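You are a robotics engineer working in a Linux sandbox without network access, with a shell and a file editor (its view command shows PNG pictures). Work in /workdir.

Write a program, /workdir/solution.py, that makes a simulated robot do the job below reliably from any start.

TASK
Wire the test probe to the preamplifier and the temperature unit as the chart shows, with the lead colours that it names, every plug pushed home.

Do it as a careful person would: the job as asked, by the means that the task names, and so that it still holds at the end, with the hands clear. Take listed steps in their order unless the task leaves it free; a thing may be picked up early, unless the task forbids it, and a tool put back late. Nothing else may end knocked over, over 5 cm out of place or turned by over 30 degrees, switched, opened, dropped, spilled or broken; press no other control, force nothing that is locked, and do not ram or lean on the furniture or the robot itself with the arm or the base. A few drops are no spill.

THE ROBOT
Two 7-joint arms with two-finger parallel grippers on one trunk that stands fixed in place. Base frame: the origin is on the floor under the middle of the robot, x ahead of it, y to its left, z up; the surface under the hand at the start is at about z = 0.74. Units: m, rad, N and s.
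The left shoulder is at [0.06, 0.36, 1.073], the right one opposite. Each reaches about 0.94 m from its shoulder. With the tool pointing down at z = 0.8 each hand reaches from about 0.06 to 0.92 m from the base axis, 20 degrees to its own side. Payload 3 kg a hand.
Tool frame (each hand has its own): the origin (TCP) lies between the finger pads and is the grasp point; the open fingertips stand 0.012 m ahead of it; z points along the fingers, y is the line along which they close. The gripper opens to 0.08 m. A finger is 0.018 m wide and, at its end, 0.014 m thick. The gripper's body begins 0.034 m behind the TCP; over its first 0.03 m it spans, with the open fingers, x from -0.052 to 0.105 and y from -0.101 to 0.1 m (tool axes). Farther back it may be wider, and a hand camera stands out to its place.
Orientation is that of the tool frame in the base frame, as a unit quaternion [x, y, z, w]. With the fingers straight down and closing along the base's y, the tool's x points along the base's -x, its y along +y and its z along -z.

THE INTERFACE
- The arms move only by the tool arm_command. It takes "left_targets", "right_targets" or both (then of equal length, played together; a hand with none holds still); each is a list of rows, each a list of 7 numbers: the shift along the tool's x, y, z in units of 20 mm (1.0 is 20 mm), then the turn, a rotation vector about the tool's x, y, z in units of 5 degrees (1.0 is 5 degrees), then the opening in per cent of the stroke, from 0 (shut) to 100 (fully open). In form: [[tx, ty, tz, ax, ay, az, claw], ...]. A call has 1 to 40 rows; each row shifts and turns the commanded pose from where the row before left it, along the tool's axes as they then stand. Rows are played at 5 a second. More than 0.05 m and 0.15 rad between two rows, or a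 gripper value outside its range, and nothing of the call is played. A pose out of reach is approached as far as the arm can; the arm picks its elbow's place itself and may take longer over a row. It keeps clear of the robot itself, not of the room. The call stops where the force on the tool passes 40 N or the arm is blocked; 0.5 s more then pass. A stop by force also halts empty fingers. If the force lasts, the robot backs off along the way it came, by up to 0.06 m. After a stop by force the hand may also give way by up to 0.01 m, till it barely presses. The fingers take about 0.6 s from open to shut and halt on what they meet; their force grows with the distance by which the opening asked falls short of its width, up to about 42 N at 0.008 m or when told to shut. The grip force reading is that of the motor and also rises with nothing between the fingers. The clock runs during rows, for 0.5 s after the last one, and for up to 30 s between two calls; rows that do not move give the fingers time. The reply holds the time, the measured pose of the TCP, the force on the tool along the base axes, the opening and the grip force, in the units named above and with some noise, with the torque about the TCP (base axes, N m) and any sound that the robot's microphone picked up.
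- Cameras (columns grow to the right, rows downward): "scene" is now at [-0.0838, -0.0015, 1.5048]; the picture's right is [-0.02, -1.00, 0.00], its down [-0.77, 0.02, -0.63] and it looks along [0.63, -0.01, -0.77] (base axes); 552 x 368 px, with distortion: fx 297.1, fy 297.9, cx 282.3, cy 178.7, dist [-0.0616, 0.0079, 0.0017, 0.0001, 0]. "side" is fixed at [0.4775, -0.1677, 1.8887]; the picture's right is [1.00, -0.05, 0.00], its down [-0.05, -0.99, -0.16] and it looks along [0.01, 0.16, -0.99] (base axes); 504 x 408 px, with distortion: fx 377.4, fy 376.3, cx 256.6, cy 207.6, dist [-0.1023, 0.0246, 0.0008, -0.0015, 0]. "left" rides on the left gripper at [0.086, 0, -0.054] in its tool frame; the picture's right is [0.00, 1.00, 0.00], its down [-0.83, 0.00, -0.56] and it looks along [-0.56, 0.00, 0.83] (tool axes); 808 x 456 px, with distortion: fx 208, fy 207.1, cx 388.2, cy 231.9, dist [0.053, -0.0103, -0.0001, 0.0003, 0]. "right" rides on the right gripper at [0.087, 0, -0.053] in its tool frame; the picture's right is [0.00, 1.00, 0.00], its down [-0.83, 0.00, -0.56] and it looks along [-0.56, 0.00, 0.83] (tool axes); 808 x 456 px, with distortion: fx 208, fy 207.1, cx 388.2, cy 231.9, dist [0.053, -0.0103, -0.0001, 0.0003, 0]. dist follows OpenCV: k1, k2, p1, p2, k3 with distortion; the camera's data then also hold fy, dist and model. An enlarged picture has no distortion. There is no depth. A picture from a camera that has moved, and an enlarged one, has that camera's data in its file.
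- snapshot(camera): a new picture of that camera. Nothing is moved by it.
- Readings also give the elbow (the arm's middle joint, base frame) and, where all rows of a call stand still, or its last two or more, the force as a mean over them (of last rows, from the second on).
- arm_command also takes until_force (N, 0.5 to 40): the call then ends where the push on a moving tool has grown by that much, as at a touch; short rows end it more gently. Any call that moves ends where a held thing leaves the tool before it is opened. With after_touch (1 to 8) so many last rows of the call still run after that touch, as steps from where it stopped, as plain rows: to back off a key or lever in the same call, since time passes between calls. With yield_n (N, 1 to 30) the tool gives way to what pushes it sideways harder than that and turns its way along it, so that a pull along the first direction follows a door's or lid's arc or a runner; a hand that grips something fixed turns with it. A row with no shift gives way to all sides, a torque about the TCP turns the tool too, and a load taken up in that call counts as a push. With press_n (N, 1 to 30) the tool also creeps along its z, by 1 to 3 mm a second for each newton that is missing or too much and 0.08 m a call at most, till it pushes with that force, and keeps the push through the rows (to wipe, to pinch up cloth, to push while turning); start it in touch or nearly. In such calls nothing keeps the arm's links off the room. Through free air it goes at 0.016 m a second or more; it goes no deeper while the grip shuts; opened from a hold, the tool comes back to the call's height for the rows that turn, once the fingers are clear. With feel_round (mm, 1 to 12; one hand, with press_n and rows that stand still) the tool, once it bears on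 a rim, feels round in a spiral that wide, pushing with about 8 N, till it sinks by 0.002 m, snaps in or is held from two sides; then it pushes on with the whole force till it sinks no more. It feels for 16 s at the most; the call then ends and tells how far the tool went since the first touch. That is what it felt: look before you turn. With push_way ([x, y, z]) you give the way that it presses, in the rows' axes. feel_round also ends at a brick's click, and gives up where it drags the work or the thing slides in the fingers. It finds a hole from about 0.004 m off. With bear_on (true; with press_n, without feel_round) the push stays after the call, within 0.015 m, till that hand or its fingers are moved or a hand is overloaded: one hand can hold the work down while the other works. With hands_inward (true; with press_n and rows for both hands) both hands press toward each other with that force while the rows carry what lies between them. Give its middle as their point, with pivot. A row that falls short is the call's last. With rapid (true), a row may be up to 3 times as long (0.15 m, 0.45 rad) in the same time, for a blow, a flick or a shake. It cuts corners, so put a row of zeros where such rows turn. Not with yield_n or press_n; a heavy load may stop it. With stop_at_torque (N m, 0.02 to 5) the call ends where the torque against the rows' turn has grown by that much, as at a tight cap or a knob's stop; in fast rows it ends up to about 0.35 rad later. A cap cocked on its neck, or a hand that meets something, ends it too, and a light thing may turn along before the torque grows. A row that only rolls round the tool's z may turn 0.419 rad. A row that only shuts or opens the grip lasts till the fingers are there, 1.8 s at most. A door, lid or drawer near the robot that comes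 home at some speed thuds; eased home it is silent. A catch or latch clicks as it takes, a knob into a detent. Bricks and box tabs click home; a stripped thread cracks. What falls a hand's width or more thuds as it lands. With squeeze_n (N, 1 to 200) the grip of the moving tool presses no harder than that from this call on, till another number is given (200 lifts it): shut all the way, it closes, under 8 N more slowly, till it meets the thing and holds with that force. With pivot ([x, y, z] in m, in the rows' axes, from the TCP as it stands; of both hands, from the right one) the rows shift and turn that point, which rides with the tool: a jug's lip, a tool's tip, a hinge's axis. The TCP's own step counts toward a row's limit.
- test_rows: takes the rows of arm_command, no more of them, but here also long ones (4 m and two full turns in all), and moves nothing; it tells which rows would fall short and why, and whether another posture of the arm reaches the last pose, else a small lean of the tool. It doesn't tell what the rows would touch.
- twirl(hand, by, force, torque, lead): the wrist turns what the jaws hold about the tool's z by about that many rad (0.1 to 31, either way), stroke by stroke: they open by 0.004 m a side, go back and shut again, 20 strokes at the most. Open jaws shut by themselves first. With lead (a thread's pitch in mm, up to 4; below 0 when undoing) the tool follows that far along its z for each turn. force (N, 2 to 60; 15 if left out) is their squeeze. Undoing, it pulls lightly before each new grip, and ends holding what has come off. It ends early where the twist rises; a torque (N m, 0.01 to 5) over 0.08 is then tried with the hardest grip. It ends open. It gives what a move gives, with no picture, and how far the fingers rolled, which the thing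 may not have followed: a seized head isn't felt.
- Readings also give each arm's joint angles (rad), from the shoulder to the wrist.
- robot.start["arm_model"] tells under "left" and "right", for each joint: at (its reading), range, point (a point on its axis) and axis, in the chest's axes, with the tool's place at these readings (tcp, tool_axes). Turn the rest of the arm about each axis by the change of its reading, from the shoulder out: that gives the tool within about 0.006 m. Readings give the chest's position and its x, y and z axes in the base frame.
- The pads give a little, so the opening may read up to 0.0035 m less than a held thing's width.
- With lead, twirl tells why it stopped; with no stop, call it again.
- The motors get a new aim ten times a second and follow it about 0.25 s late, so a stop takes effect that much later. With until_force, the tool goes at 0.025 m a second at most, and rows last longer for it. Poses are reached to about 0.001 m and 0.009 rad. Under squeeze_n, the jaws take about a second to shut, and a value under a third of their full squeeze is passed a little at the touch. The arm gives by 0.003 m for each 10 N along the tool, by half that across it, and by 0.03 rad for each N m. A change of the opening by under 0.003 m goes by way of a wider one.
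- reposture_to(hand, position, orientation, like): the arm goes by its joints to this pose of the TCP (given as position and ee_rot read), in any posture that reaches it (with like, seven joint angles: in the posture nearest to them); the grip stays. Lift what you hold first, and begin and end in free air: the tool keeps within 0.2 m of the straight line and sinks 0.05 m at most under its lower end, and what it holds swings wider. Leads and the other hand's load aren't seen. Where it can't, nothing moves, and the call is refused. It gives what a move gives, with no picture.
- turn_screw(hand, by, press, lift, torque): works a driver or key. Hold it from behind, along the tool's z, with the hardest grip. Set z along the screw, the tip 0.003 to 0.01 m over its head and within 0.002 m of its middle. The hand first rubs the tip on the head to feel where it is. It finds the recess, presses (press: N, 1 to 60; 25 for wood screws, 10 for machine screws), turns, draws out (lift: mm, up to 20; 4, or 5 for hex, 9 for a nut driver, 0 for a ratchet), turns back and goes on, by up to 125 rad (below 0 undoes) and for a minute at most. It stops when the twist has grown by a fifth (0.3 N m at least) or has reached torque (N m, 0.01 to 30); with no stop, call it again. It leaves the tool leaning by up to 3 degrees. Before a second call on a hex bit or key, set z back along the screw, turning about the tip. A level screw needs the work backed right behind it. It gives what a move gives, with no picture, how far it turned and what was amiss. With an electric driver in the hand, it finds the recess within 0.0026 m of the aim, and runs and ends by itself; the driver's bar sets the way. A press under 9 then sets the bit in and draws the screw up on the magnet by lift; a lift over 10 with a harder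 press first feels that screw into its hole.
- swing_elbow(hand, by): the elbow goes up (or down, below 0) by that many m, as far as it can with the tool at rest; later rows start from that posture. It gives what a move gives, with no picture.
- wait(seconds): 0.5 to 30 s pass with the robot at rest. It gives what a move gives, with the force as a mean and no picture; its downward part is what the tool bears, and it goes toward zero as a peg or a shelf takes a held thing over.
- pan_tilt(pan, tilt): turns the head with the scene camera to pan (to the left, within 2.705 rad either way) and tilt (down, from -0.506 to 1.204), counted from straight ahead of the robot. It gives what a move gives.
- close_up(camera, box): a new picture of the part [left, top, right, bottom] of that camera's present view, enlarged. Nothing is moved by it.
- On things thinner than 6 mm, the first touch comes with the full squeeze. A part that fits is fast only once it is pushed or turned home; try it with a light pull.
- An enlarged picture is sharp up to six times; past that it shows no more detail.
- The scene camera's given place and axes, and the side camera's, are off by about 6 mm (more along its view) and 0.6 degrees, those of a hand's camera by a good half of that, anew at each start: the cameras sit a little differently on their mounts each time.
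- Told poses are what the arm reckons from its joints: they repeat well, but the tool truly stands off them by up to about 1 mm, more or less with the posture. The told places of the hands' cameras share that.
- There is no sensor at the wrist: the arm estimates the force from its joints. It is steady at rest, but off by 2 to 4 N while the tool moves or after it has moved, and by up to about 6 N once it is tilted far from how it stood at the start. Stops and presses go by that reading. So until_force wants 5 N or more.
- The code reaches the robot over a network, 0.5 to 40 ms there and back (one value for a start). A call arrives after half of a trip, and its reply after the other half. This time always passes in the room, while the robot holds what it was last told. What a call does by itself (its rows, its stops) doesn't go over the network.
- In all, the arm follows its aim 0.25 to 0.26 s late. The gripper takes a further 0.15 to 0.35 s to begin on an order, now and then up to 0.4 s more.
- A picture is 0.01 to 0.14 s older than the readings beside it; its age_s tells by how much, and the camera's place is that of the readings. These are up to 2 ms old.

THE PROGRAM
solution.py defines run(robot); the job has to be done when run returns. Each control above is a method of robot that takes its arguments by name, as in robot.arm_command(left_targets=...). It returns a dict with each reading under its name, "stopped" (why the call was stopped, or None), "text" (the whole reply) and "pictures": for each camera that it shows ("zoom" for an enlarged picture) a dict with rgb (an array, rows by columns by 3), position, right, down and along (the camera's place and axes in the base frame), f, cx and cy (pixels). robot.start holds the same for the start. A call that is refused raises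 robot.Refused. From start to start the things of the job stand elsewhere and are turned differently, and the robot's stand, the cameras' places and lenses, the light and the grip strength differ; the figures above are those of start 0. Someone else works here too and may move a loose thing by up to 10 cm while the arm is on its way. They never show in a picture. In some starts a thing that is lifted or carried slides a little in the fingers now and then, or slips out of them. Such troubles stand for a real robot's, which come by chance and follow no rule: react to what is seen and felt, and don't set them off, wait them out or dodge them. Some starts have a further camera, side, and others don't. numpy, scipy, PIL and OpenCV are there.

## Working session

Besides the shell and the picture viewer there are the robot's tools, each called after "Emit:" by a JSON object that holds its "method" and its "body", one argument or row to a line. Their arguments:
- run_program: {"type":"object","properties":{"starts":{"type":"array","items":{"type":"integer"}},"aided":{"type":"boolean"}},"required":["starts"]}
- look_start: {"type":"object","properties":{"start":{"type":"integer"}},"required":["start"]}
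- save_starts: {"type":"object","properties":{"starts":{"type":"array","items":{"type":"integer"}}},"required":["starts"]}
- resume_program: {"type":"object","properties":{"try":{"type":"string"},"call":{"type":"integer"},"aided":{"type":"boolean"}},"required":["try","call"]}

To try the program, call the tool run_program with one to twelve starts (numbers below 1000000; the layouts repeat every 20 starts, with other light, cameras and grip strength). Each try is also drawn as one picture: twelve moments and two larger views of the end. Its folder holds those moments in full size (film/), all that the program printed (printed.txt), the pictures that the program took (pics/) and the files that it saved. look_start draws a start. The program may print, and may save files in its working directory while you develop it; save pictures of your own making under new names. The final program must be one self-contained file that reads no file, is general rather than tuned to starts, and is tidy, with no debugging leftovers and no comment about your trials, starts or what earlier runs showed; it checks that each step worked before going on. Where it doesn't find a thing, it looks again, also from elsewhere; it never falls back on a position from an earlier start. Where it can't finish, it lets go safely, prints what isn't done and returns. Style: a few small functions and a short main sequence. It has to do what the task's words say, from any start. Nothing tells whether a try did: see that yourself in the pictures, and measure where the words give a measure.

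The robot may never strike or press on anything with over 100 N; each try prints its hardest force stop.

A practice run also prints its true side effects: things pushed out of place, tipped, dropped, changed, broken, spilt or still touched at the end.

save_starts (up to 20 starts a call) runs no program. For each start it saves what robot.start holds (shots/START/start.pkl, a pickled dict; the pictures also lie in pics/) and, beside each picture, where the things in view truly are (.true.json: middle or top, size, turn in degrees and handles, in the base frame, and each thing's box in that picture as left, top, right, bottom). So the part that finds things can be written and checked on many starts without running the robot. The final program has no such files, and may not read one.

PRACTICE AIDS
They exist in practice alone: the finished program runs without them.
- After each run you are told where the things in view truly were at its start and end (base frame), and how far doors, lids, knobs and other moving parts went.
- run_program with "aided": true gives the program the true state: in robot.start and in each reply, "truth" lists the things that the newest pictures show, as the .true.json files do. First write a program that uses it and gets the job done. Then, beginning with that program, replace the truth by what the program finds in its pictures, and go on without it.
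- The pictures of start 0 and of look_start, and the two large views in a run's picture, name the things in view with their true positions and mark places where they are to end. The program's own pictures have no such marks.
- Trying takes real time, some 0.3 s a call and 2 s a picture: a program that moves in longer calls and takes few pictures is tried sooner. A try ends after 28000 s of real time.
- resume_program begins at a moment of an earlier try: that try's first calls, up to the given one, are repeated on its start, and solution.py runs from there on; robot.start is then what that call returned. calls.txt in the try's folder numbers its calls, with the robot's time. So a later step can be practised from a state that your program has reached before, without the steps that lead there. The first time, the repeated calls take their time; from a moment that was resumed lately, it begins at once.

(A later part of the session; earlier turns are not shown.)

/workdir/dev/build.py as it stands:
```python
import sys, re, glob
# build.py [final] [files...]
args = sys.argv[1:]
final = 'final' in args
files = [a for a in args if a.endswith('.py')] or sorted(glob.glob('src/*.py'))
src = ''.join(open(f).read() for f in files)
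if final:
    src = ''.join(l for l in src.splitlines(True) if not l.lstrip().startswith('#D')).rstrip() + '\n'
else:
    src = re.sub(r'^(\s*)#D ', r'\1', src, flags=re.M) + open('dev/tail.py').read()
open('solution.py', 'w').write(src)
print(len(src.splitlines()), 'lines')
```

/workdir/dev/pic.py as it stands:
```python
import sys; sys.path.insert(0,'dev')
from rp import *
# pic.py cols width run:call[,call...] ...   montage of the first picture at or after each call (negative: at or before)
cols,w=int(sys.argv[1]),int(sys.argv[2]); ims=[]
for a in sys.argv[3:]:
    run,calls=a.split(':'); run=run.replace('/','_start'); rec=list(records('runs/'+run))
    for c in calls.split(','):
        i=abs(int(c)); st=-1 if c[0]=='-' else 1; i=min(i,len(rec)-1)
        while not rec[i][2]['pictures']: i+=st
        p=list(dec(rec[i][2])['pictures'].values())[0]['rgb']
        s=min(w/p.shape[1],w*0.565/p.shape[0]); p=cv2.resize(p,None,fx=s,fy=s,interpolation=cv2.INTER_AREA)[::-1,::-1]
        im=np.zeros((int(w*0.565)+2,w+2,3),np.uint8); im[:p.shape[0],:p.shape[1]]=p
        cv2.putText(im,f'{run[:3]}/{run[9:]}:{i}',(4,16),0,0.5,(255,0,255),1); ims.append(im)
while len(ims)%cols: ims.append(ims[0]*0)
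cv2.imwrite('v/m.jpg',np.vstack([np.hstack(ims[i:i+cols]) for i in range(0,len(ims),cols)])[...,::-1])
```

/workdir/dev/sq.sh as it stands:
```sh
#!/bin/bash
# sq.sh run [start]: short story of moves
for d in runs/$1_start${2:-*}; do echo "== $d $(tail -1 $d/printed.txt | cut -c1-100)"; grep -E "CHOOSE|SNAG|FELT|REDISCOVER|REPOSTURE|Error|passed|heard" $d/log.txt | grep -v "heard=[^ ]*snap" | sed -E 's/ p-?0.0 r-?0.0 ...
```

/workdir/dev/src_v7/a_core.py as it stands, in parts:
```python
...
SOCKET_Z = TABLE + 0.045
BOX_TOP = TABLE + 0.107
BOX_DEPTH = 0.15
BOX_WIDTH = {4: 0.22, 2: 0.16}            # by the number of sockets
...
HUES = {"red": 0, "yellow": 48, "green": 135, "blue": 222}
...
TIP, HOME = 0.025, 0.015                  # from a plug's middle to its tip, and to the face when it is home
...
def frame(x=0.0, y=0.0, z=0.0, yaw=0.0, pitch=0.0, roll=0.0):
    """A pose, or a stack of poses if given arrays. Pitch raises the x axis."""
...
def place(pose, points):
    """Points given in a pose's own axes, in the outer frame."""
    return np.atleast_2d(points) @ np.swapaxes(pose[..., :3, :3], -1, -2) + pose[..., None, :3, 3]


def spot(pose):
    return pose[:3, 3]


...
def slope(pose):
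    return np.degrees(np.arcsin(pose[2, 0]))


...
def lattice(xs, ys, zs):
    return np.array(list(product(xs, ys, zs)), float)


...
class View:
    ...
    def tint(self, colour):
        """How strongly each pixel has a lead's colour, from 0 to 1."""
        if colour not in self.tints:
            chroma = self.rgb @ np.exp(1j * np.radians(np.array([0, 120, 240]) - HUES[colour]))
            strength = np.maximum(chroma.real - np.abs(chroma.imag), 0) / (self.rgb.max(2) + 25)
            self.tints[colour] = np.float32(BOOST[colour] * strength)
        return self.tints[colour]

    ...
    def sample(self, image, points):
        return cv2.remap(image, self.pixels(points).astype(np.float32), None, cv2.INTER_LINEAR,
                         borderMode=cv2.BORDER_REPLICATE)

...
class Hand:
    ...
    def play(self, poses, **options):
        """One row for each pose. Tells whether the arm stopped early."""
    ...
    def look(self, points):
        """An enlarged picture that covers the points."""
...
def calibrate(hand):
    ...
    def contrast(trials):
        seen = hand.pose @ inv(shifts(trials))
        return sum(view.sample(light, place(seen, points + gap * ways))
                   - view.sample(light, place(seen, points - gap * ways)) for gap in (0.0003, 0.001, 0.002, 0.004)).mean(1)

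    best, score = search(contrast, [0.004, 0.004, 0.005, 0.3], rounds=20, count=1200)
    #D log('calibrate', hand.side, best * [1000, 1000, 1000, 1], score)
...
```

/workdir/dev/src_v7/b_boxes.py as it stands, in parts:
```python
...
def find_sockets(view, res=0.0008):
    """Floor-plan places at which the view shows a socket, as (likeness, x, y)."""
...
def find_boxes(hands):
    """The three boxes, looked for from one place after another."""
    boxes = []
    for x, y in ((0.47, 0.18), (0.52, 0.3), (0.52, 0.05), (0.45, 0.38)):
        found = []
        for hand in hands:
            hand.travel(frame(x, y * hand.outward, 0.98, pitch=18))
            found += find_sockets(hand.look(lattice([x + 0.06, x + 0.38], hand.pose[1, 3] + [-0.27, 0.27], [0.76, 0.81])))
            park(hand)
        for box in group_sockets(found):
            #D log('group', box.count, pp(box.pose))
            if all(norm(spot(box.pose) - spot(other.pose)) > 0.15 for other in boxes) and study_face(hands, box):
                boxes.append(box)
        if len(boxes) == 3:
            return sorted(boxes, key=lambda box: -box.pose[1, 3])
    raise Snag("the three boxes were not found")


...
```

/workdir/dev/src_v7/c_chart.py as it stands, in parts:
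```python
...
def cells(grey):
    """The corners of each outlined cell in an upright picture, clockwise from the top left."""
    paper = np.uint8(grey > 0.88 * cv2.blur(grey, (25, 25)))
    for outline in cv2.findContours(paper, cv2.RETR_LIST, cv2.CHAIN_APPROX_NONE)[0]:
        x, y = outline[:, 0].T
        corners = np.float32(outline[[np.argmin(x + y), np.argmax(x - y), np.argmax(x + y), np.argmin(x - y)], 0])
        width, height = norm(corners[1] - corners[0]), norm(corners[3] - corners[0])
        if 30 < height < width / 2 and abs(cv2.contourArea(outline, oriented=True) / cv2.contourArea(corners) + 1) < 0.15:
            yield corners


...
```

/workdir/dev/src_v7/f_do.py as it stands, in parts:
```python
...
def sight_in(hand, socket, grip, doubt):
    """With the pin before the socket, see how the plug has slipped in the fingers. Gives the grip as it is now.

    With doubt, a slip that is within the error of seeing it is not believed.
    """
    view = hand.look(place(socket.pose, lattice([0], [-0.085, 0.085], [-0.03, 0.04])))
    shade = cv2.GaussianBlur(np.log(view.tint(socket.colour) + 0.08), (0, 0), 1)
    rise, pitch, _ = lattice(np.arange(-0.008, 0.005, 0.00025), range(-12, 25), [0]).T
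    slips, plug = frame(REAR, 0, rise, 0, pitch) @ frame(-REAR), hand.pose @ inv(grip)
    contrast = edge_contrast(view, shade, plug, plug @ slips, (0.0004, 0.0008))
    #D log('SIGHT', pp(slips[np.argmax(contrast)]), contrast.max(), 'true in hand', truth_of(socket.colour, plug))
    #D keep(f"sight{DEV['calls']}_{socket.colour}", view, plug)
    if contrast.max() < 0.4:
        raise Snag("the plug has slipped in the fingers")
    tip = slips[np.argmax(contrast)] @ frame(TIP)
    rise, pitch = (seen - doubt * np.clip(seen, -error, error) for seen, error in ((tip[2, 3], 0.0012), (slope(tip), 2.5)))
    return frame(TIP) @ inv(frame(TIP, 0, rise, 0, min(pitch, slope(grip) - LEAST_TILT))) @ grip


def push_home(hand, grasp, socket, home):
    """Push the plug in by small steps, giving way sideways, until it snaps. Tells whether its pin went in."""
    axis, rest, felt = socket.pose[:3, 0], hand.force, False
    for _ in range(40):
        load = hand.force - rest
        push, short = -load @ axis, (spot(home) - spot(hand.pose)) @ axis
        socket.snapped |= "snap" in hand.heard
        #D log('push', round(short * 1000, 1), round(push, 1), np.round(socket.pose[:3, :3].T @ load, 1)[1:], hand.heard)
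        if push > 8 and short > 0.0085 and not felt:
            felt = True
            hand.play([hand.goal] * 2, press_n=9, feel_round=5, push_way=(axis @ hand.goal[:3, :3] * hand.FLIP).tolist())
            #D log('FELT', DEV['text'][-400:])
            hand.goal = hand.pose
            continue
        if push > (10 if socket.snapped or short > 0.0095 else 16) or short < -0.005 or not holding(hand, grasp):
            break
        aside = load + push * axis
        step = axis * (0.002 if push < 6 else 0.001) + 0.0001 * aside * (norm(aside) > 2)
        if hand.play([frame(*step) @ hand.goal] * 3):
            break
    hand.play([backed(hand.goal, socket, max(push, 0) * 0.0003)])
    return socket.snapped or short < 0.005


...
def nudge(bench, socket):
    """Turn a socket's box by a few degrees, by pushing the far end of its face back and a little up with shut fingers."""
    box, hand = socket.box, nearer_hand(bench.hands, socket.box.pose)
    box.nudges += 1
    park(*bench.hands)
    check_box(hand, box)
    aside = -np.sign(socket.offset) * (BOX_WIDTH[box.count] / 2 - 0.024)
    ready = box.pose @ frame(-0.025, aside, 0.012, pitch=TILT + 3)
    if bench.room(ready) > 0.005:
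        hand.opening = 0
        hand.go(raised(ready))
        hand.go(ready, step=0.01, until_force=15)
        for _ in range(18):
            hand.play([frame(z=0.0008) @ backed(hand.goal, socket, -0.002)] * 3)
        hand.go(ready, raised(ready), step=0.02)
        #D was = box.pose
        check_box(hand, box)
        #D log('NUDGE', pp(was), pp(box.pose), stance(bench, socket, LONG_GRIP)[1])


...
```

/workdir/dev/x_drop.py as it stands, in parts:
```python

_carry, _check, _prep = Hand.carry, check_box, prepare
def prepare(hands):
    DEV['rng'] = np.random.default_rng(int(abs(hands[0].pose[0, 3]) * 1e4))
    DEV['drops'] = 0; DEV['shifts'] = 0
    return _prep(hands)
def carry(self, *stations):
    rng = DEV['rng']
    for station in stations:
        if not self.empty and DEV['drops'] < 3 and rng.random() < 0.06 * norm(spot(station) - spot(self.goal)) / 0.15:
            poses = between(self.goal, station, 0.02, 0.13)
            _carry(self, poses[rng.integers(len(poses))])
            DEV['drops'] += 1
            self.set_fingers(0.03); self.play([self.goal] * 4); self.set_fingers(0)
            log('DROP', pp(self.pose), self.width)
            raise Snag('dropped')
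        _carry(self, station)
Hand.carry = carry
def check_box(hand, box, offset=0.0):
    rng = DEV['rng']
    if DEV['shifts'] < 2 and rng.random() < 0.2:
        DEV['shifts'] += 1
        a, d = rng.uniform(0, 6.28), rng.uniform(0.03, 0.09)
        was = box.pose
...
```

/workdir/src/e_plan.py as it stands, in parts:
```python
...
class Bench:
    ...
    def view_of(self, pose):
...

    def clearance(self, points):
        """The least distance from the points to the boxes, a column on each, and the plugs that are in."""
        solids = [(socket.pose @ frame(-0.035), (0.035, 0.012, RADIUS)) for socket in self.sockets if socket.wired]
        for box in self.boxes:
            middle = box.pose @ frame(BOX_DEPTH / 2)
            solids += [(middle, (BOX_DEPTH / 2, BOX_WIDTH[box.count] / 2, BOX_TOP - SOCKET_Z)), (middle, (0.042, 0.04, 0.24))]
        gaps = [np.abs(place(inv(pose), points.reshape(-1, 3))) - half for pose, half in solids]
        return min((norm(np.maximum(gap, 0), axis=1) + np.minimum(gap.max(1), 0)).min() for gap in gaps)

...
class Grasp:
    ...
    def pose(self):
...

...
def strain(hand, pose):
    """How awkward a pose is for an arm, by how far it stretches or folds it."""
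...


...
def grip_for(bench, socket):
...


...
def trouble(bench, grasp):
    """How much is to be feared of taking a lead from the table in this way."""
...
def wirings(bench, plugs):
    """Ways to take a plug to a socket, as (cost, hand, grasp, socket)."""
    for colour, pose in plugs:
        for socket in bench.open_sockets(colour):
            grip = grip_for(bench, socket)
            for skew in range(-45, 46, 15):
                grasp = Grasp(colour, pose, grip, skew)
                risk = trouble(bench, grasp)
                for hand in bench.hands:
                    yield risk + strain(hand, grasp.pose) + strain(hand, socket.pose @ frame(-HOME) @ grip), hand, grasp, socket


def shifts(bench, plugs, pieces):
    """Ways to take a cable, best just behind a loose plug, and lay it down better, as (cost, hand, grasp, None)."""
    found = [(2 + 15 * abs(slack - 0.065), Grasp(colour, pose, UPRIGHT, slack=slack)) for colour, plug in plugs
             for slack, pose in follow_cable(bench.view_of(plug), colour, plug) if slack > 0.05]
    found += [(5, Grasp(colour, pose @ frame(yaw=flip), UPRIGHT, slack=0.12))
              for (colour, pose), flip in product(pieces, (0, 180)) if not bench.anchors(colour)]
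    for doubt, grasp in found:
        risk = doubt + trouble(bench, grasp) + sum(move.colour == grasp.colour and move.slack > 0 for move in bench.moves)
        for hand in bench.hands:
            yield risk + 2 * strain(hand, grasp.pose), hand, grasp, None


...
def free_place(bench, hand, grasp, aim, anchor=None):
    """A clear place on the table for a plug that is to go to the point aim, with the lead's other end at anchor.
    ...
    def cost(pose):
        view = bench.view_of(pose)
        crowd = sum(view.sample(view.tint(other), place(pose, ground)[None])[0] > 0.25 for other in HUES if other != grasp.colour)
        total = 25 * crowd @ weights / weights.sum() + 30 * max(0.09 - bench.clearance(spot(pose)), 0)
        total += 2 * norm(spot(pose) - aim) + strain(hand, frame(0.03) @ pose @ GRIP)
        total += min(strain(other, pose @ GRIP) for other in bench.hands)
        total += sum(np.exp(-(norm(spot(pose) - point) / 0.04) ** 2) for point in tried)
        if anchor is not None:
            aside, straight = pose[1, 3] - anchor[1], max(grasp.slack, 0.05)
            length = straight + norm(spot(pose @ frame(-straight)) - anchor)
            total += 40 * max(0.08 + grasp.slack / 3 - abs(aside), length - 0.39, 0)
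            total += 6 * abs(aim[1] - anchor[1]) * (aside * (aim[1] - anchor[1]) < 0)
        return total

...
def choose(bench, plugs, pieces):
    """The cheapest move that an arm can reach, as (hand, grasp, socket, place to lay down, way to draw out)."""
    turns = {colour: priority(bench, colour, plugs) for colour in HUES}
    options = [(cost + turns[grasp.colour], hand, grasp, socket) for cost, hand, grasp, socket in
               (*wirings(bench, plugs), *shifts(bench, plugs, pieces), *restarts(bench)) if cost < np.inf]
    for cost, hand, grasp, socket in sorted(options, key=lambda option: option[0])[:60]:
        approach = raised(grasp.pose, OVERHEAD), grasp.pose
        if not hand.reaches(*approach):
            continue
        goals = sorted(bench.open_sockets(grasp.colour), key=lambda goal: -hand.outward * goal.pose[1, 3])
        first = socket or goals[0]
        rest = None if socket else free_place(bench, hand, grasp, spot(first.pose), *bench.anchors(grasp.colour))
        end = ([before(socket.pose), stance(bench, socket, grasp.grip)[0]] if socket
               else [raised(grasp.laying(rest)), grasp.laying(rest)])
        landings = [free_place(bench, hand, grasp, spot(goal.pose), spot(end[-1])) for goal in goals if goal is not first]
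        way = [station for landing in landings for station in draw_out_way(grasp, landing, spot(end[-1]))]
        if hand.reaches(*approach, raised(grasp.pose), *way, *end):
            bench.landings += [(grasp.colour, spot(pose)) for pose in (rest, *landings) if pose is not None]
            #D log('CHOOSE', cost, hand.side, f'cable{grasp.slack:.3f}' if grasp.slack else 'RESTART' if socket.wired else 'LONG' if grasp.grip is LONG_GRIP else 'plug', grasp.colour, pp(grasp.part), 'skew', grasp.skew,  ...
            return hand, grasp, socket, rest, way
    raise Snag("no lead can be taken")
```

```bash
cd /workdir && python3 - <<'EOF'
from dev.sub import sub
sub('src/a_core.py', [
('''        return sum(view.sample(light, place(seen, points + gap * ways))
                   - view.sample(light, place(seen, points - gap * ways)) for gap in (0.0003, 0.001, 0.002, 0.004)).mean(1)
''', '''        return sum(view.sample(light, place(seen, points + gap * ways))
                   - view.sample(light, place(seen, points - gap * ways))
                   for gap in (0.0003, 0.001, 0.002, 0.004)).mean(1)
''')])
sub('src/b_boxes.py', [
('''            found += find_sockets(hand.look(lattice([x + 0.06, x + 0.38], hand.pose[1, 3] + [-0.27, 0.27], [0.76, 0.81])))
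''', '''            ahead = lattice([x + 0.06, x + 0.38], hand.pose[1, 3] + [-0.27, 0.27], [0.76, 0.81])
            found += find_sockets(hand.look(ahead))
''')])
sub('src/c_chart.py', [
('''        if 30 < height < width / 2 and abs(cv2.contourArea(outline, oriented=True) / cv2.contourArea(corners) + 1) < 0.15:
''', '''        area = cv2.contourArea(corners)
        if 30 < height < width / 2 and abs(cv2.contourArea(outline, oriented=True) + area) < 0.15 * area:
''')])
sub('src/e_plan.py', [
('''            solids += [(middle, (BOX_DEPTH / 2, BOX_WIDTH[box.count] / 2, BOX_TOP - SOCKET_Z)), (middle, (0.042, 0.04, 0.24))]
''', '''            solids += [(middle, (BOX_DEPTH / 2, BOX_WIDTH[box.count] / 2, BOX_TOP - SOCKET_Z)),
                       (middle, (0.042, 0.04, 0.24))]
'''),
('''            grip = grip_for(bench, socket)
            for skew in range(-45, 46, 15):
''', '''            grip = grip_for(bench, socket)
            home = socket.pose @ frame(-HOME) @ grip
            for skew in range(-45, 46, 15):
'''),
('''strain(hand, socket.pose @ frame(-HOME) @ grip), hand''', '''strain(hand, home), hand'''),
('''        risk = doubt + trouble(bench, grasp) + sum(move.colour == grasp.colour and move.slack > 0 for move in bench.moves)
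''', '''        repeats = sum(move.colour == grasp.colour and move.slack > 0 for move in bench.moves)
        risk = doubt + trouble(bench, grasp) + repeats
'''),
('''        view = bench.view_of(pose)
        crowd = sum(view.sample(view.tint(other), place(pose, ground)[None])[0] > 0.25 for other in HUES if other != grasp.colour)
''', '''        view, points = bench.view_of(pose), place(pose, ground)[None]
        crowd = sum(view.sample(view.tint(other), points)[0] > 0.25 for other in HUES if other != grasp.colour)
'''),
('''        landings = [free_place(bench, hand, grasp, spot(goal.pose), spot(end[-1])) for goal in goals if goal is not first]
''', '''        landings = [free_place(bench, hand, grasp, spot(goal.pose), spot(end[-1]))
                    for goal in goals if goal is not first]
''')])
sub('src/f_do.py', [
('''    rise, pitch = (seen - doubt * np.clip(seen, -error, error) for seen, error in ((tip[2, 3], 0.0012), (slope(tip), 2.5)))
''', '''    seen, error = np.array([tip[2, 3], slope(tip)]), np.array([0.0012, 2.5])
    rise, pitch = seen - doubt * np.clip(seen, -error, error)
'''),
('''            hand.play([hand.goal] * 2, press_n=9, feel_round=5, push_way=(axis @ hand.goal[:3, :3] * hand.FLIP).tolist())
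''', '''            way = axis @ hand.goal[:3, :3] * hand.FLIP
            hand.play([hand.goal] * 2, press_n=9, feel_round=5, push_way=way.tolist())
'''),
('''"""Turn a socket's box by a few degrees, by pushing the far end of its face back and a little up with shut fingers."""''',
 '''"""Turn a socket's box by a few degrees: shut fingers push the far end of its face back and a little up."""''')])
EOF
python3 dev/build.py && cp -r src dev/src_v8 && awk 'length > 120 {print FILENAME": "FNR}' src/*.py | wc -l; awk 'length > 120' src/*.py | grep -vc "#D"; cat dev/x_drop.py | head -3; ls dev
```

```text
1348 lines
3
0

_carry, _check, _prep = Hand.carry, check_box, prepare
def prepare(hands):
ba.py
base.py
build.py
cal.pkl
cands.pkl
clut.py
elb.py
f1.py
h1.py
ins.py
land.py
lay.py
layouts.json
m1.py
mont.py
order.py
p1.py
peaks.py
pic.py
pl.sh
pushes.py
rp.py
sh.fn
sights.pkl
sm.sh
sol016.py
sol019.py
sq.sh
src_v1
src_v2
src_v3
src_v4
src_v5
src_v6
src_v7
src_v8
sub.py
surveys.pkl
t1.py
t10.py
t11.py
t12.py
t13.py
t13b.py
t14.py
t15.py
t2.py
t20.py
t21.py
t22.py
t23.py
t24.py
t25.py
t26.py
t27.py
t28.py
t3.py
t30.py
t4.py
t5.py
t6.py
t7.py
t8.py
tail.py
vw.py
x0.py
x1.py
x2.py
x3.py
x4.py
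x_drop.py
x_elbow.py
x_land.py
x_nudge.py
x_reseat.py
x_restart.py
```

```bash
cd /workdir && python3 dev/build.py src/*.py dev/x_drop.py && python3 -c "import ast;ast.parse(open('solution.py').read())"
```

```text
1375 lines
```

Emit:
{"method": "run_program", "body": {
  "starts": [0,1,2,3,6,7,8,9,10,11],
  "aided": true
}}

```text
start 0: the program ran to its end; ended at 1004 s after 603 calls; force stops 0; side effects: none; picture: runs/031_start0/film.png
truly, at the start (base frame, m): blue lead middle [0.381, 0.192, 0.743]; blue plug middle [0.485, 0.294, 0.748], turned -73.0 degrees; blue plug middle [0.525, 0.168, 0.748], turned -73.0 degrees; red lead middle [0.399, 0.036, 0.743]; red plug middle [0.539, 0.076, 0.748], turned -101.0 degrees; red plug middle [0.513, -0.054, 0.748], turned -102.0 degrees; yellow lead middle [0.362, -0.055, 0.744]; yellow plug middle [0.497, -0.01, 0.748], turned -100.0 degrees; yellow plug middle [0.484, -0.141, 0.748], turned -99.0 degrees; green lead middle [0.413, -0.199, 0.743]; green plug middle [0.562, -0.177, 0.748], turned -113.0 degrees; green plug middle [0.511, -0.298, 0.748], turned -113.0 degrees; preamplifier middle [0.699, 0.181, 0.793], turned -82.0 degrees; temperature unit middle [0.724, -0.322, 0.793], turned -105.0 degrees; test probe middle [0.707, -0.088, 0.88], turned -85.0 degrees; wiring chart middle [0.899, 0.19, 0.903], turned -90.0 degrees
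truly, at the end (base frame, m): blue lead middle [0.521, 0.019, 0.764]; blue plug middle [0.613, 0.143, 0.784], turned 99.0 degrees; blue plug middle [0.62, -0.071, 0.785], turned 95.0 degrees; red lead middle [0.512, -0.224, 0.759]; red plug middle [0.629, -0.17, 0.785], turned -85.0 degrees; red plug middle [0.646, -0.266, 0.785], turned -104.0 degrees; yellow lead middle [0.512, 0.028, 0.759]; yellow plug middle [0.606, 0.193, 0.785], turned -81.0 degrees; yellow plug middle [0.625, -0.12, 0.785], turned -85.0 degrees; green lead middle [0.492, 0.016, 0.761]; green plug middle [0.62, 0.094, 0.785], turned -82.0 degrees; green plug middle [0.615, -0.021, 0.785], turned -85.0 degrees; temperature unit middle [0.724, -0.322, 0.793], turned -105.0 degrees
wired 11 moves 3 snags

start 1: the program ran to its end; ended at 1199 s after 796 calls; force stops 0; side effects: none; picture: runs/031_start1/film.png
truly, at the start (base frame, m): blue lead middle [0.326, 0.208, 0.744]; blue plug middle [0.454, 0.278, 0.748], turned -88.0 degrees; blue plug middle [0.458, 0.148, 0.748], turned -88.0 degrees; red lead middle [0.371, 0.117, 0.743]; red plug middle [0.501, 0.183, 0.748], turned -90.0 degrees; red plug middle [0.501, 0.05, 0.748], turned -90.0 degrees; yellow lead middle [0.412, -0.161, 0.744]; yellow plug middle [0.476, -0.029, 0.748], turned -54.0 degrees; yellow plug middle [0.554, -0.136, 0.748], turned -54.0 degrees; green lead middle [0.409, -0.252, 0.743]; green plug middle [0.537, -0.183, 0.748], turned -88.0 degrees; green plug middle [0.54, -0.315, 0.748], turned -89.0 degrees; temperature unit middle [0.692, -0.233, 0.793], turned -104.0 degrees; test probe middle [0.705, 0.015, 0.88], turned -90.0 degrees; preamplifier middle [0.707, 0.286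, 0.793], turned -89.0 degrees; wiring chart middle [0.896, 0.305, 0.903], turned -90.0 degrees
truly, at the end (base frame, m): blue lead middle [0.499, 0.141, 0.762]; blue plug middle [0.62, 0.04, 0.785], turned 94.0 degrees; blue plug middle [0.617, 0.259, 0.784], turned -88.0 degrees; red lead middle [0.497, -0.101, 0.779]; red plug middle [0.62, -0.06, 0.785], turned 90.0 degrees; red plug middle [0.613, -0.178, 0.785], turned -103.0 degrees; yellow lead middle [0.513, 0.151, 0.769]; yellow plug middle [0.615, 0.309, 0.784], turned -89.0 degrees; yellow plug middle [0.62, -0.01, 0.785], turned -91.0 degrees; green lead middle [0.572, -0.046, 0.746]; green plug middle [0.591, -0.179, 0.748], turned 22.0 degrees; green plug middle [0.554, -0.15, 0.748], turned -30.0 degrees; preamplifier middle [0.707, 0.286, 0.793], turned -89.0 degrees
Not done: these leads are not wired: green

start 2: the program ran to its end; ended at 1140 s after 655 calls; force stops 0; side effects: none; picture: runs/031_start2/film.png
truly, at the start (base frame, m): blue lead middle [0.311, 0.259, 0.743]; blue plug middle [0.447, 0.31, 0.748], turned -96.0 degrees; blue plug middle [0.433, 0.18, 0.748], turned -96.0 degrees; red lead middle [0.384, 0.001, 0.744]; red plug middle [0.526, 0.049, 0.748], turned -97.0 degrees; red plug middle [0.497, -0.087, 0.748], turned -99.0 degrees; yellow lead middle [0.378, -0.137, 0.743]; yellow plug middle [0.48, -0.031, 0.748], turned -72.0 degrees; yellow plug middle [0.522, -0.161, 0.748], turned -72.0 degrees; green lead middle [0.32, -0.238, 0.744]; green plug middle [0.463, -0.218, 0.748], turned -109.0 degrees; green plug middle [0.421, -0.343, 0.748], turned -109.0 degrees; preamplifier middle [0.643, 0.243, 0.793], turned -81.0 degrees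; temperature unit middle [0.668, -0.256, 0.793], turned -98.0 degrees; test probe middle [0.664, -0.012, 0.88], turned -91.0 degrees; wiring chart middle [0.847, 0.207, 0.903], turned -91.0 degrees
truly, at the end (base frame, m): blue lead middle [0.468, 0.11, 0.762]; blue plug middle [0.558, 0.203, 0.785], turned 101.0 degrees; blue plug middle [0.579, 0.015, 0.785], turned 88.0 degrees; red lead middle [0.454, -0.136, 0.758]; red plug middle [0.577, -0.085, 0.784], turned -92.0 degrees; red plug middle [0.583, -0.21, 0.785], turned -98.0 degrees; yellow lead middle [0.452, 0.101, 0.766]; yellow plug middle [0.55, 0.253, 0.785], turned -80.0 degrees; yellow plug middle [0.578, -0.035, 0.786], turned -92.0 degrees; green lead middle [0.449, 0.085, 0.763]; green plug middle [0.58, 0.065, 0.785], turned 89.0 degrees; green plug middle [0.566, 0.154, 0.785], turned 99.0 degrees; preamplifier middle [0.643, 0.243, 0.793], turned -81.0 degrees; temperature unit middle [0.668, -0.256, 0.793], turned -98.0 degrees
wired 12 moves 3 snags

start 3: the program ran to its end; ended at 1828 s after 1038 calls; force stops 0; side effects: none; picture: runs/031_start3/film.png
truly, at the start (base frame, m): blue lead middle [0.341, 0.323, 0.743]; blue plug middle [0.436, 0.433, 0.748], turned -68.0 degrees; blue plug middle [0.486, 0.311, 0.748], turned -68.0 degrees; red lead middle [0.301, 0.009, 0.743]; red plug middle [0.406, 0.112, 0.748], turned -73.0 degrees; red plug middle [0.443, -0.014, 0.748], turned -75.0 degrees; yellow lead middle [0.401, -0.001, 0.744]; yellow plug middle [0.517, 0.086, 0.748], turned -81.0 degrees; yellow plug middle [0.54, -0.044, 0.748], turned -80.0 degrees; green lead middle [0.324, -0.237, 0.743]; green plug middle [0.412, -0.121,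 0.748], turned -64.0 degrees; green plug middle [0.47, -0.24, 0.748], turned -64.0 degrees; temperature unit middle [0.658, -0.146, 0.793], turned -89.0 degrees; preamplifier middle [0.651, 0.335, 0.793], turned -88.0 degrees; test probe middle [0.658, 0.083, 0.88], turned -89.0 degrees
truly, at the end (base frame, m): blue lead middle [0.447, 0.201, 0.76]; blue plug middle [0.573, 0.107, 0.784], turned 90.0 degrees; blue plug middle [0.562, 0.307, 0.785], turned -84.0 degrees; red lead middle [0.463, -0.076, 0.761]; red plug middle [0.568, -0.113, 0.785], turned -89.0 degrees; red plug middle [0.574, 0.006, 0.785], turned -87.0 degrees; yellow lead middle [0.461, 0.205, 0.758]; yellow plug middle [0.56, 0.357, 0.785], turned -87.0 degrees; yellow plug middle [0.573, 0.057, 0.785], turned -90.0 degrees; green lead middle [0.44, 0.189, 0.769]; green plug middle [0.564, 0.257, 0.784], turned 92.0 degrees; green plug middle [0.572, 0.157, 0.785], turned -89.0 degrees; preamplifier middle [0.652, 0.335, 0.793], turned -88.0 degrees
wired 24 moves 9 snags

start 6: the program ran to its end; ended at 1169 s after 692 calls; force stops 0; side effects: none; picture: runs/031_start6/film.png
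truly, at the start (base frame, m): blue lead middle [0.379, 0.308, 0.743]; blue plug middle [0.49, 0.402, 0.748], turned -77.0 degrees; blue plug middle [0.52, 0.274, 0.748], turned -77.0 degrees; red lead middle [0.382, 0.103, 0.743]; red plug middle [0.501, 0.187, 0.748], turned -82.0 degrees; red plug middle [0.52, 0.056, 0.748], turned -82.0 degrees; yellow lead middle [0.324, 0.01, 0.744]; yellow plug middle [0.439, 0.099, 0.748], turned -78.0 degrees; yellow plug middle [0.464, -0.029, 0.748], turned -79.0 degrees; green lead middle [0.306, -0.263, 0.743]; green plug middle [0.42, -0.174, 0.748], turned -79.0 degrees; green plug middle [0.446, -0.303, 0.748], turned -79.0 degrees; temperature unit middle [0.697, -0.225, 0.793], turned -109.0 degrees; test probe middle [0.651, 0.013, 0.88], turned -94.0 degrees; preamplifier middle [0.64, 0.276, 0.793], turned -89.0 degrees
truly, at the end (base frame, m): blue lead middle [0.44, 0.131, 0.758]; blue plug middle [0.568, 0.043, 0.785], turned 87.0 degrees; blue plug middle [0.55, 0.25, 0.784], turned -89.0 degrees; red lead middle [0.47, -0.11, 0.758]; red plug middle [0.561, -0.056, 0.785], turned -94.0 degrees; red plug middle [0.624, -0.162, 0.785], turned -109.0 degrees; yellow lead middle [0.45, 0.141, 0.761]; yellow plug middle [0.548, 0.3, 0.784], turned -88.0 degrees; yellow plug middle [0.564, -0.006, 0.785], turned -94.0 degrees; green lead middle [0.434, 0.138, 0.764]; green plug middle [0.571, 0.093, 0.785], turned 86.0 degrees; green plug middle [0.55, 0.2, 0.785], turned 90.0 degrees; preamplifier middle [0.64, 0.276, 0.793], turned -89.0 degrees
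wired 13 moves 3 snags

start 7: the program ran to its end; ended at 1293 s after 733 calls; force stops 1, the hardest at 40 N; side effects: none; picture: runs/031_start7/film.png
truly, at the start (base frame, m): blue lead middle [0.306, 0.261, 0.744]; blue plug middle [0.399, 0.374, 0.748], turned -66.0 degrees; blue plug middle [0.45, 0.252, 0.748], turned -64.0 degrees; red lead middle [0.391, 0.152, 0.743]; red plug middle [0.526, 0.2, 0.748], turned -100.0 degrees; red plug middle [0.512, 0.069, 0.748], turned -95.0 degrees; yellow lead middle [0.359, -0.031, 0.743]; yellow plug middle [0.495, 0.021, 0.748], turned -96.0 degrees; yellow plug middle [0.481, -0.111, 0.748], turned -96.0 degrees; green lead middle [0.37, -0.231, 0.743]; green plug middle [0.515, -0.218, 0.748], turned -112.0 degrees; green plug middle [0.466, -0.341, 0.748], turned -112.0 degrees; temperature unit middle [0.659, -0.219, 0.793], turned -108.0 degrees; preamplifier middle [0.662, 0.265, 0.793], turned -93.0 degrees; test probe middle [0.664, 0.015, 0.88], turned -87.0 degrees; wiring chart middle [0.849, 0.29, 0.903], turned -90.0 degrees
truly, at the end (base frame, m): blue lead middle [0.454, 0.136, 0.762]; blue plug middle [0.579, 0.036, 0.785], turned 93.0 degrees; blue plug middle [0.57, 0.244, 0.785], turned 88.0 degrees; red lead middle [0.461, -0.105, 0.781]; red plug middle [0.583, -0.158, 0.785], turned -108.0 degrees; red plug middle [0.584, -0.064, 0.785], turned 92.0 degrees; yellow lead middle [0.472, 0.14, 0.772]; yellow plug middle [0.573, 0.294, 0.786], turned -92.0 degrees; yellow plug middle [0.581, -0.014, 0.785], turned -87.0 degrees; green lead middle [0.444, 0.147, 0.763]; green plug middle [0.576, 0.086, 0.785], turned -87.0 degrees; green plug middle [0.568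, 0.195, 0.785], turned 87.0 degrees; preamplifier middle [0.662, 0.265, 0.793], turned -93.0 degrees; temperature unit middle [0.659, -0.219, 0.793], turned -108.0 degrees
wired 15 moves 4 snags

start 8: the program ran to its end; ended at 1380 s after 747 calls; force stops 0; side effects: none; picture: runs/031_start8/film.png
truly, at the start (base frame, m): blue lead middle [0.4, 0.164, 0.744]; blue plug middle [0.533, 0.2, 0.748], turned -104.0 degrees; blue plug middle [0.521, 0.072, 0.748], turned -103.0 degrees; red lead middle [0.484, 0.158, 0.743]; red plug middle [0.619, 0.208, 0.748], turned -100.0 degrees; red plug middle [0.605, 0.076, 0.748], turned -96.0 degrees; yellow lead middle [0.441, -0.039, 0.743]; yellow plug middle [0.572, 0.025, 0.748], turned -91.0 degrees; yellow plug middle [0.57, -0.107, 0.748], turned -91.0 degrees; green lead middle [0.471, -0.335, 0.743]; green plug middle [0.575, -0.232, 0.748], turned -72.0 degrees; green plug middle [0.615, -0.357, 0.748], turned -72.0 degrees; preamplifier middle [0.754, 0.231, 0.793], turned -87.0 degrees; test probe middle [0.766, -0.03, 0.88], turned -92.0 degrees; temperature unit middle [0.813, -0.252, 0.793], turned -89.0 degrees
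truly, at the end (base frame, m): blue lead middle [0.555, 0.087, 0.762]; blue plug middle [0.665, 0.202, 0.785], turned -88.0 degrees; blue plug middle [0.682, -0.003, 0.786], turned -92.0 degrees; red lead middle [0.597, -0.183, 0.76]; red plug middle [0.722, -0.218, 0.785], turned -90.0 degrees; red plug middle [0.679, -0.103, 0.785], turned -91.0 degrees; yellow lead middle [0.565, 0.109, 0.759]; yellow plug middle [0.66, 0.251, 0.784], turned -86.0 degrees; yellow plug middle [0.678, -0.051, 0.784], turned -94.0 degrees; green lead middle [0.569, 0.131, 0.762]; green plug middle [0.682, 0.048, 0.785], turned -93.0 degrees; green plug middle [0.667, 0.151, 0.785], turned -86.0 degrees
wired 14 moves 4 snags

start 9: the program ran to its end; ended at 1302 s after 724 calls; force stops 0; side effects: none; picture: runs/031_start9/film.png
truly, at the start (base frame, m): blue lead middle [0.356, 0.175, 0.743]; blue plug middle [0.493, 0.222, 0.748], turned -98.0 degrees; blue plug middle [0.475, 0.091, 0.748], turned -98.0 degrees; red lead middle [0.324, -0.054, 0.744]; red plug middle [0.461, 0.022, 0.748], turned -85.0 degrees; red plug middle [0.446, -0.124, 0.748], turned -88.0 degrees; yellow lead middle [0.357, -0.168, 0.743]; yellow plug middle [0.448, -0.053, 0.748], turned -68.0 degrees; yellow plug middle [0.502, -0.175, 0.748], turned -65.0 degrees; green lead middle [0.341, -0.392, 0.743]; green plug middle [0.483, -0.361, 0.748], turned -105.0 degrees; green plug middle [0.45, -0.488, 0.748], turned -105.0 degrees; test probe middle [0.646, -0.115, 0.88], turned -86.0 degrees; preamplifier middle [0.636, 0.139, 0.793], turned -84.0 degrees; temperature unit middle [0.656, -0.36, 0.793], turned -93.0 degrees; wiring chart middle [0.835, 0.148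, 0.903], turned -89.0 degrees
truly, at the end (base frame, m): blue lead middle [0.433, 0.001, 0.757]; blue plug middle [0.549, 0.104, 0.785], turned -84.0 degrees; blue plug middle [0.558, -0.095, 0.785], turned -88.0 degrees; red lead middle [0.44, -0.262, 0.759]; red plug middle [0.565, -0.195, 0.785], turned -86.0 degrees; red plug middle [0.567, -0.321, 0.785], turned -93.0 degrees; yellow lead middle [0.447, 0.001, 0.764]; yellow plug middle [0.544, 0.154, 0.785], turned -83.0 degrees; yellow plug middle [0.563, -0.145, 0.785], turned 93.0 degrees; green lead middle [0.47, -0.037, 0.785]; green plug middle [0.557, -0.045, 0.785], turned 89.0 degrees; green plug middle [0.554, 0.055, 0.785], turned -84.0 degrees; temperature unit middle [0.656, -0.36, 0.793], turned -93.0 degrees
wired 14 moves 3 snags

start 10: the program ran to its end; ended at 1237 s after 681 calls; force stops 0; side effects: none; picture: runs/031_start10/film.png
truly, at the start (base frame, m): blue lead middle [0.27, 0.158, 0.741]; blue plug middle [0.415, 0.154, 0.748], turned -118.0 degrees; blue plug middle [0.353, 0.038, 0.748], turned -118.0 degrees; red lead middle [0.329, -0.016, 0.743]; red plug middle [0.444, 0.073, 0.748], turned -79.0 degrees; red plug middle [0.469, -0.056, 0.748], turned -79.0 degrees; yellow lead middle [0.356, -0.155, 0.743]; yellow plug middle [0.492, -0.106, 0.748], turned -97.0 degrees; yellow plug middle [0.476, -0.237, 0.748], turned -97.0 degrees; green lead middle [0.423, -0.386, 0.743]; green plug middle [0.558, -0.333, 0.748], turned -96.0 degrees; green plug middle [0.545, -0.465, 0.748], turned -96.0 degrees; preamplifier middle [0.639, 0.166, 0.793], turned -90.0 degrees; wiring chart middle [0.848, 0.177, 0.903], turned -91.0 degrees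; test probe middle [0.655, -0.085, 0.88], turned -90.0 degrees
truly, at the end (base frame, m): blue lead middle [0.438, 0.035, 0.767]; blue plug middle [0.571, -0.059, 0.785], turned 90.0 degrees; blue plug middle [0.549, 0.14, 0.785], turned -89.0 degrees; red lead middle [0.499, -0.202, 0.766]; red plug middle [0.653, -0.255, 0.785], turned -101.0 degrees; red plug middle [0.57, -0.159, 0.785], turned -90.0 degrees; yellow lead middle [0.453, 0.039, 0.759]; yellow plug middle [0.548, 0.19, 0.785], turned -89.0 degrees; yellow plug middle [0.571, -0.108, 0.785], turned -91.0 degrees; green lead middle [0.435, 0.032, 0.759]; green plug middle [0.549, 0.09, 0.785], turned -90.0 degrees; green plug middle [0.571, -0.009, 0.785], turned -90.0 degrees
wired 13 moves 3 snags

start 11: the program ran to its end; ended at 1358 s after 746 calls; force stops 0; side effects: none; picture: runs/031_start11/film.png
truly, at the start (base frame, m): blue lead middle [0.478, 0.134, 0.744]; blue plug middle [0.549, 0.246, 0.748], turned -69.0 degrees; blue plug middle [0.638, 0.136, 0.748], turned -65.0 degrees; red lead middle [0.471, 0.122, 0.743]; red plug middle [0.599, 0.189, 0.748], turned -89.0 degrees; red plug middle [0.601, 0.057, 0.748], turned -89.0 degrees; yellow lead middle [0.508, -0.047, 0.743]; yellow plug middle [0.649, -0.01, 0.748], turned -102.0 degrees; yellow plug middle [0.62, -0.139, 0.748], turned -102.0 degrees; green lead middle [0.437, -0.239, 0.742]; green plug middle [0.572, -0.184, 0.748], turned -94.0 degrees; green plug middle [0.562, -0.314, 0.748], turned -94.0 degrees; temperature unit middle [0.822, -0.192, 0.793], turned -90.0 degrees; preamplifier middle [0.8, 0.296, 0.793], turned -80.0 degrees
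truly, at the end (base frame, m): blue lead middle [0.583, 0.154, 0.757]; blue plug middle [0.715, 0.256, 0.785], turned -80.0 degrees; blue plug middle [0.694, 0.057, 0.784], turned -90.0 degrees; red lead middle [0.601, -0.115, 0.771]; red plug middle [0.732, -0.156, 0.785], turned -91.0 degrees; red plug middle [0.694, -0.044, 0.785], turned 91.0 degrees; yellow lead middle [0.592, 0.154, 0.764]; yellow plug middle [0.707, 0.306, 0.785], turned -81.0 degrees; yellow plug middle [0.694, 0.007, 0.785], turned -91.0 degrees; green lead middle [0.583, 0.154, 0.759]; green plug middle [0.724, 0.207, 0.784], turned -81.0 degrees; green plug middle [0.694, 0.107, 0.785], turned -84.0 degrees
wired 16 moves 6 snags
```

```bash
cd /workdir && dev/sq.sh 031 1 | grep -v REPO | head -50; grep -E "DROP|SHIFT" runs/031_start1/log.txt; grep SURVEY runs/031_start1/log.txt | tail -5; dev/sq.sh 031 7 | grep -v REPO; grep -E "DROP|SHIFT" runs/031_start7/log.txt
```

```text
== runs/031_start1 Not done: these leads are not wired: green
[58] CHOOSE -0.863 right LONG red (0.499 0.047 y0.7) (0.627 -0.183)
[72]    t=110.9 r (0.484 0.047 1.190 y0.2 p28.0 r-0.2) w=0.029  heard=thud
[76] SNAG dropped
[90] CHOOSE 0.170 left plug blue (0.438 0.016 y-43.2) (0.631 0.261)
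[111] REDISCOVER (0.630 0.284)
[149] CHOOSE -8.839 left plug blue (0.527 0.085 y-52.2) skew 15 (0.633 0.041)
[203] CHOOSE 0.248 right plug yellow (0.551 -0.138 y36.4) skew -15 (0.634 -0.009)
[261] CHOOSE -4.401 left RESTART yellow (0.619 -0.012) clutter 0.237 (0.634 -0.012 0.784 y0.2)
[267] REDISCOVER (0.633 0.016)
[275]    t=475.1 l (0.587 -0.010 0.792 y0.4 p23.2 r-0.1) w=0.014  heard=pop
[295] FELT .3362]
[319] CHOOSE -8.166 left plug yellow (0.461 0.243 y78.3) skew -30 (0.629 0.310)
[370] CHOOSE 1.962 right plug red (0.435 0.055 y142.8) skew -30 clutter 0.003 (0.634 -0.059)
[427] CHOOSE -8.565 right LONG red (0.514 -0.229 y-15.3) (0.627 -0.183)
[476] SNAG no lead can be taken
[486] SNAG no lead can be taken
[498] SNAG no lead can be taken
[508] SNAG no lead can be taken
[518] SNAG no lead can be taken
[528] SNAG no lead can be taken
[540] SNAG no lead can be taken
[550] SNAG no lead can be taken
[560] SNAG no lead can be taken
[570] SNAG no lead can be taken
[580] SNAG no lead can be taken
[592] SNAG no lead can be taken
[602] SNAG no lead can be taken
[614] SNAG no lead can be taken
[624] SNAG no lead can be taken
[634] SNAG no lead can be taken
[646] SNAG no lead can be taken
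[656] SNAG no lead can be taken
[666] SNAG no lead can be taken
[676] SNAG no lead can be taken
[686] SNAG no lead can be taken
[696] SNAG no lead can be taken
[706] SNAG no lead can be taken
[716] SNAG no lead can be taken
[726] SNAG no lead can be taken
[736] SNAG no lead can be taken
[746] SNAG no lead can be taken
[756] SNAG no lead can be taken
[766] SNAG no lead can be taken
[776] SNAG no lead can be taken
[786] SNAG no lead can be taken
[796] SNAG no lead can be taken
[74] DROP (0.4845 0.0473 1.1900 y0.2 p28.0 r-0.2) 0.0
[107] SHIFT (0.6310 0.2862 0.7838 y1.7 p-0.0 r0.0) (0.6386 0.2350 0.7838 y14.3 p-0.0 r0.0)
[261] SHIFT (0.6340 0.0127 0.7840 y0.2 p-0.0 r0.0) (0.6690 0.0515 0.7840 y5.3 p-0.0 r0.0)
[756] SURVEY g(0.5585 -0.1442 0.7480 y-128.5 ) 44
[766] SURVEY g(0.5898 -0.1816 0.7480 y-68.0 ) g(0.5639 -0.1368 0.7480 y129.8 ) 18
[776] SURVEY g(0.5587 -0.1392 0.7480 y-117.3 ) 33
[786] SURVEY g(0.5579 -0.1446 0.7480 y-128.6 ) 40
[796] SURVEY g(0.5897 -0.1820 0.7480 y-67.5 ) g(0.5639 -0.1372 0.7480 y129.6 ) 17
== runs/031_start7 wired 15 moves 4 snags
[60] CHOOSE -1.009 left LONG red (0.525 0.199 y-9.8) (0.598 -0.159)
[74]    t=95.4 l (0.512 0.202 0.911 y-8.7 p28.0 r0.1) w=0.029  heard=thud
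[78] SNAG dropped
[96] CHOOSE -0.509 left LONG red (0.531 0.213 y-14.5) (0.598 -0.159)
[152] CHOOSE -8.245 right plug red (0.429 0.092 y62.7) skew -15 (0.598 -0.064)
[202] CHOOSE 0.229 left plug yellow (0.494 0.023 y-5.6) (0.588 0.294)
[216]    t=356.2 l (0.484 0.021 1.071 y-3.2 p23.2 r0.3) w=0.029  heard=thud
[220] SNAG dropped
[234] CHOOSE 0.421 left plug blue (0.447 0.254 y21.8) skew 15 (0.585 0.244)
[249]    t=419.2 l (0.533 0.155 1.270 y-0.3 p23.2 r-0.0) w=0.029  heard=thud
[253] SNAG dropped
[267] CHOOSE 0.354 left plug blue (0.506 0.154 y19.6) skew -15 (0.585 0.244)
[311] SNAG the left arm did not arrive (out of reach)
[327] CHOOSE -8.520 left plug blue (0.493 0.088 y-18.6) (0.591 0.039)
[379] CHOOSE 0.971 right plug green (0.515 -0.216 y-21.6) skew 30 (0.589 0.085)
[436] CHOOSE -7.031 left cable0.065 green (0.358 0.115 0.742 y46.6) None
[466] CHOOSE -7.985 left plug green (0.483 0.360 y33.7) skew 30 (0.583 0.193)
[518] CHOOSE 3.814 right cable0.125 yellow (0.361 -0.044 y-23.8) None
[553] CHOOSE 1.434 right plug yellow (0.492 -0.219 y9.4) (0.594 -0.011)
[574] REDISCOVER (0.593 0.014)
[611] CHOOSE -4.231 left cable0.115 yellow (0.336 0.117 y45.9) clutter 0.003 None
[620]    t=1117.3 l (0.333 0.114 0.752 y54.9 p-0.1 r-0.1) w=0.003 stopped in row 1 (left hand): the force on the tool passed its l
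[641] CHOOSE -3.553 left cable0.065 yellow (0.455 0.152 0.742 y-5.6) None
[671] CHOOSE -7.101 left plug yellow (0.455 0.147 y-0.3) (0.588 0.294)
[718] REDISCOVER (0.586 0.268)
[76] DROP (0.5123 0.2027 0.9117 y-8.7 p28.0 r0.1) 0.0
[218] DROP (0.4847 0.0216 1.0714 y-3.2 p23.2 r0.3) 0.0
[251] DROP (0.5331 0.1559 1.2709 y-0.3 p23.2 r-0.0) 0.0
[570] SHIFT (0.5933 0.0137 0.7852 y3.3 p-0.0 r0.0) (0.6112 0.0783 0.7852 y-3.7 p-0.0 r0.0)
[712] SHIFT (0.5868 0.2691 0.7851 y-2.6 p-0.0 r0.0) (0.5419 0.2701 0.7851 y-4.0 p-0.0 r0.0)
```

```bash
cd /workdir && python3 dev/pic.py 2 700 031_start1:-796,-785,-775,-765,-755,-745
```

```text
(no output)
```

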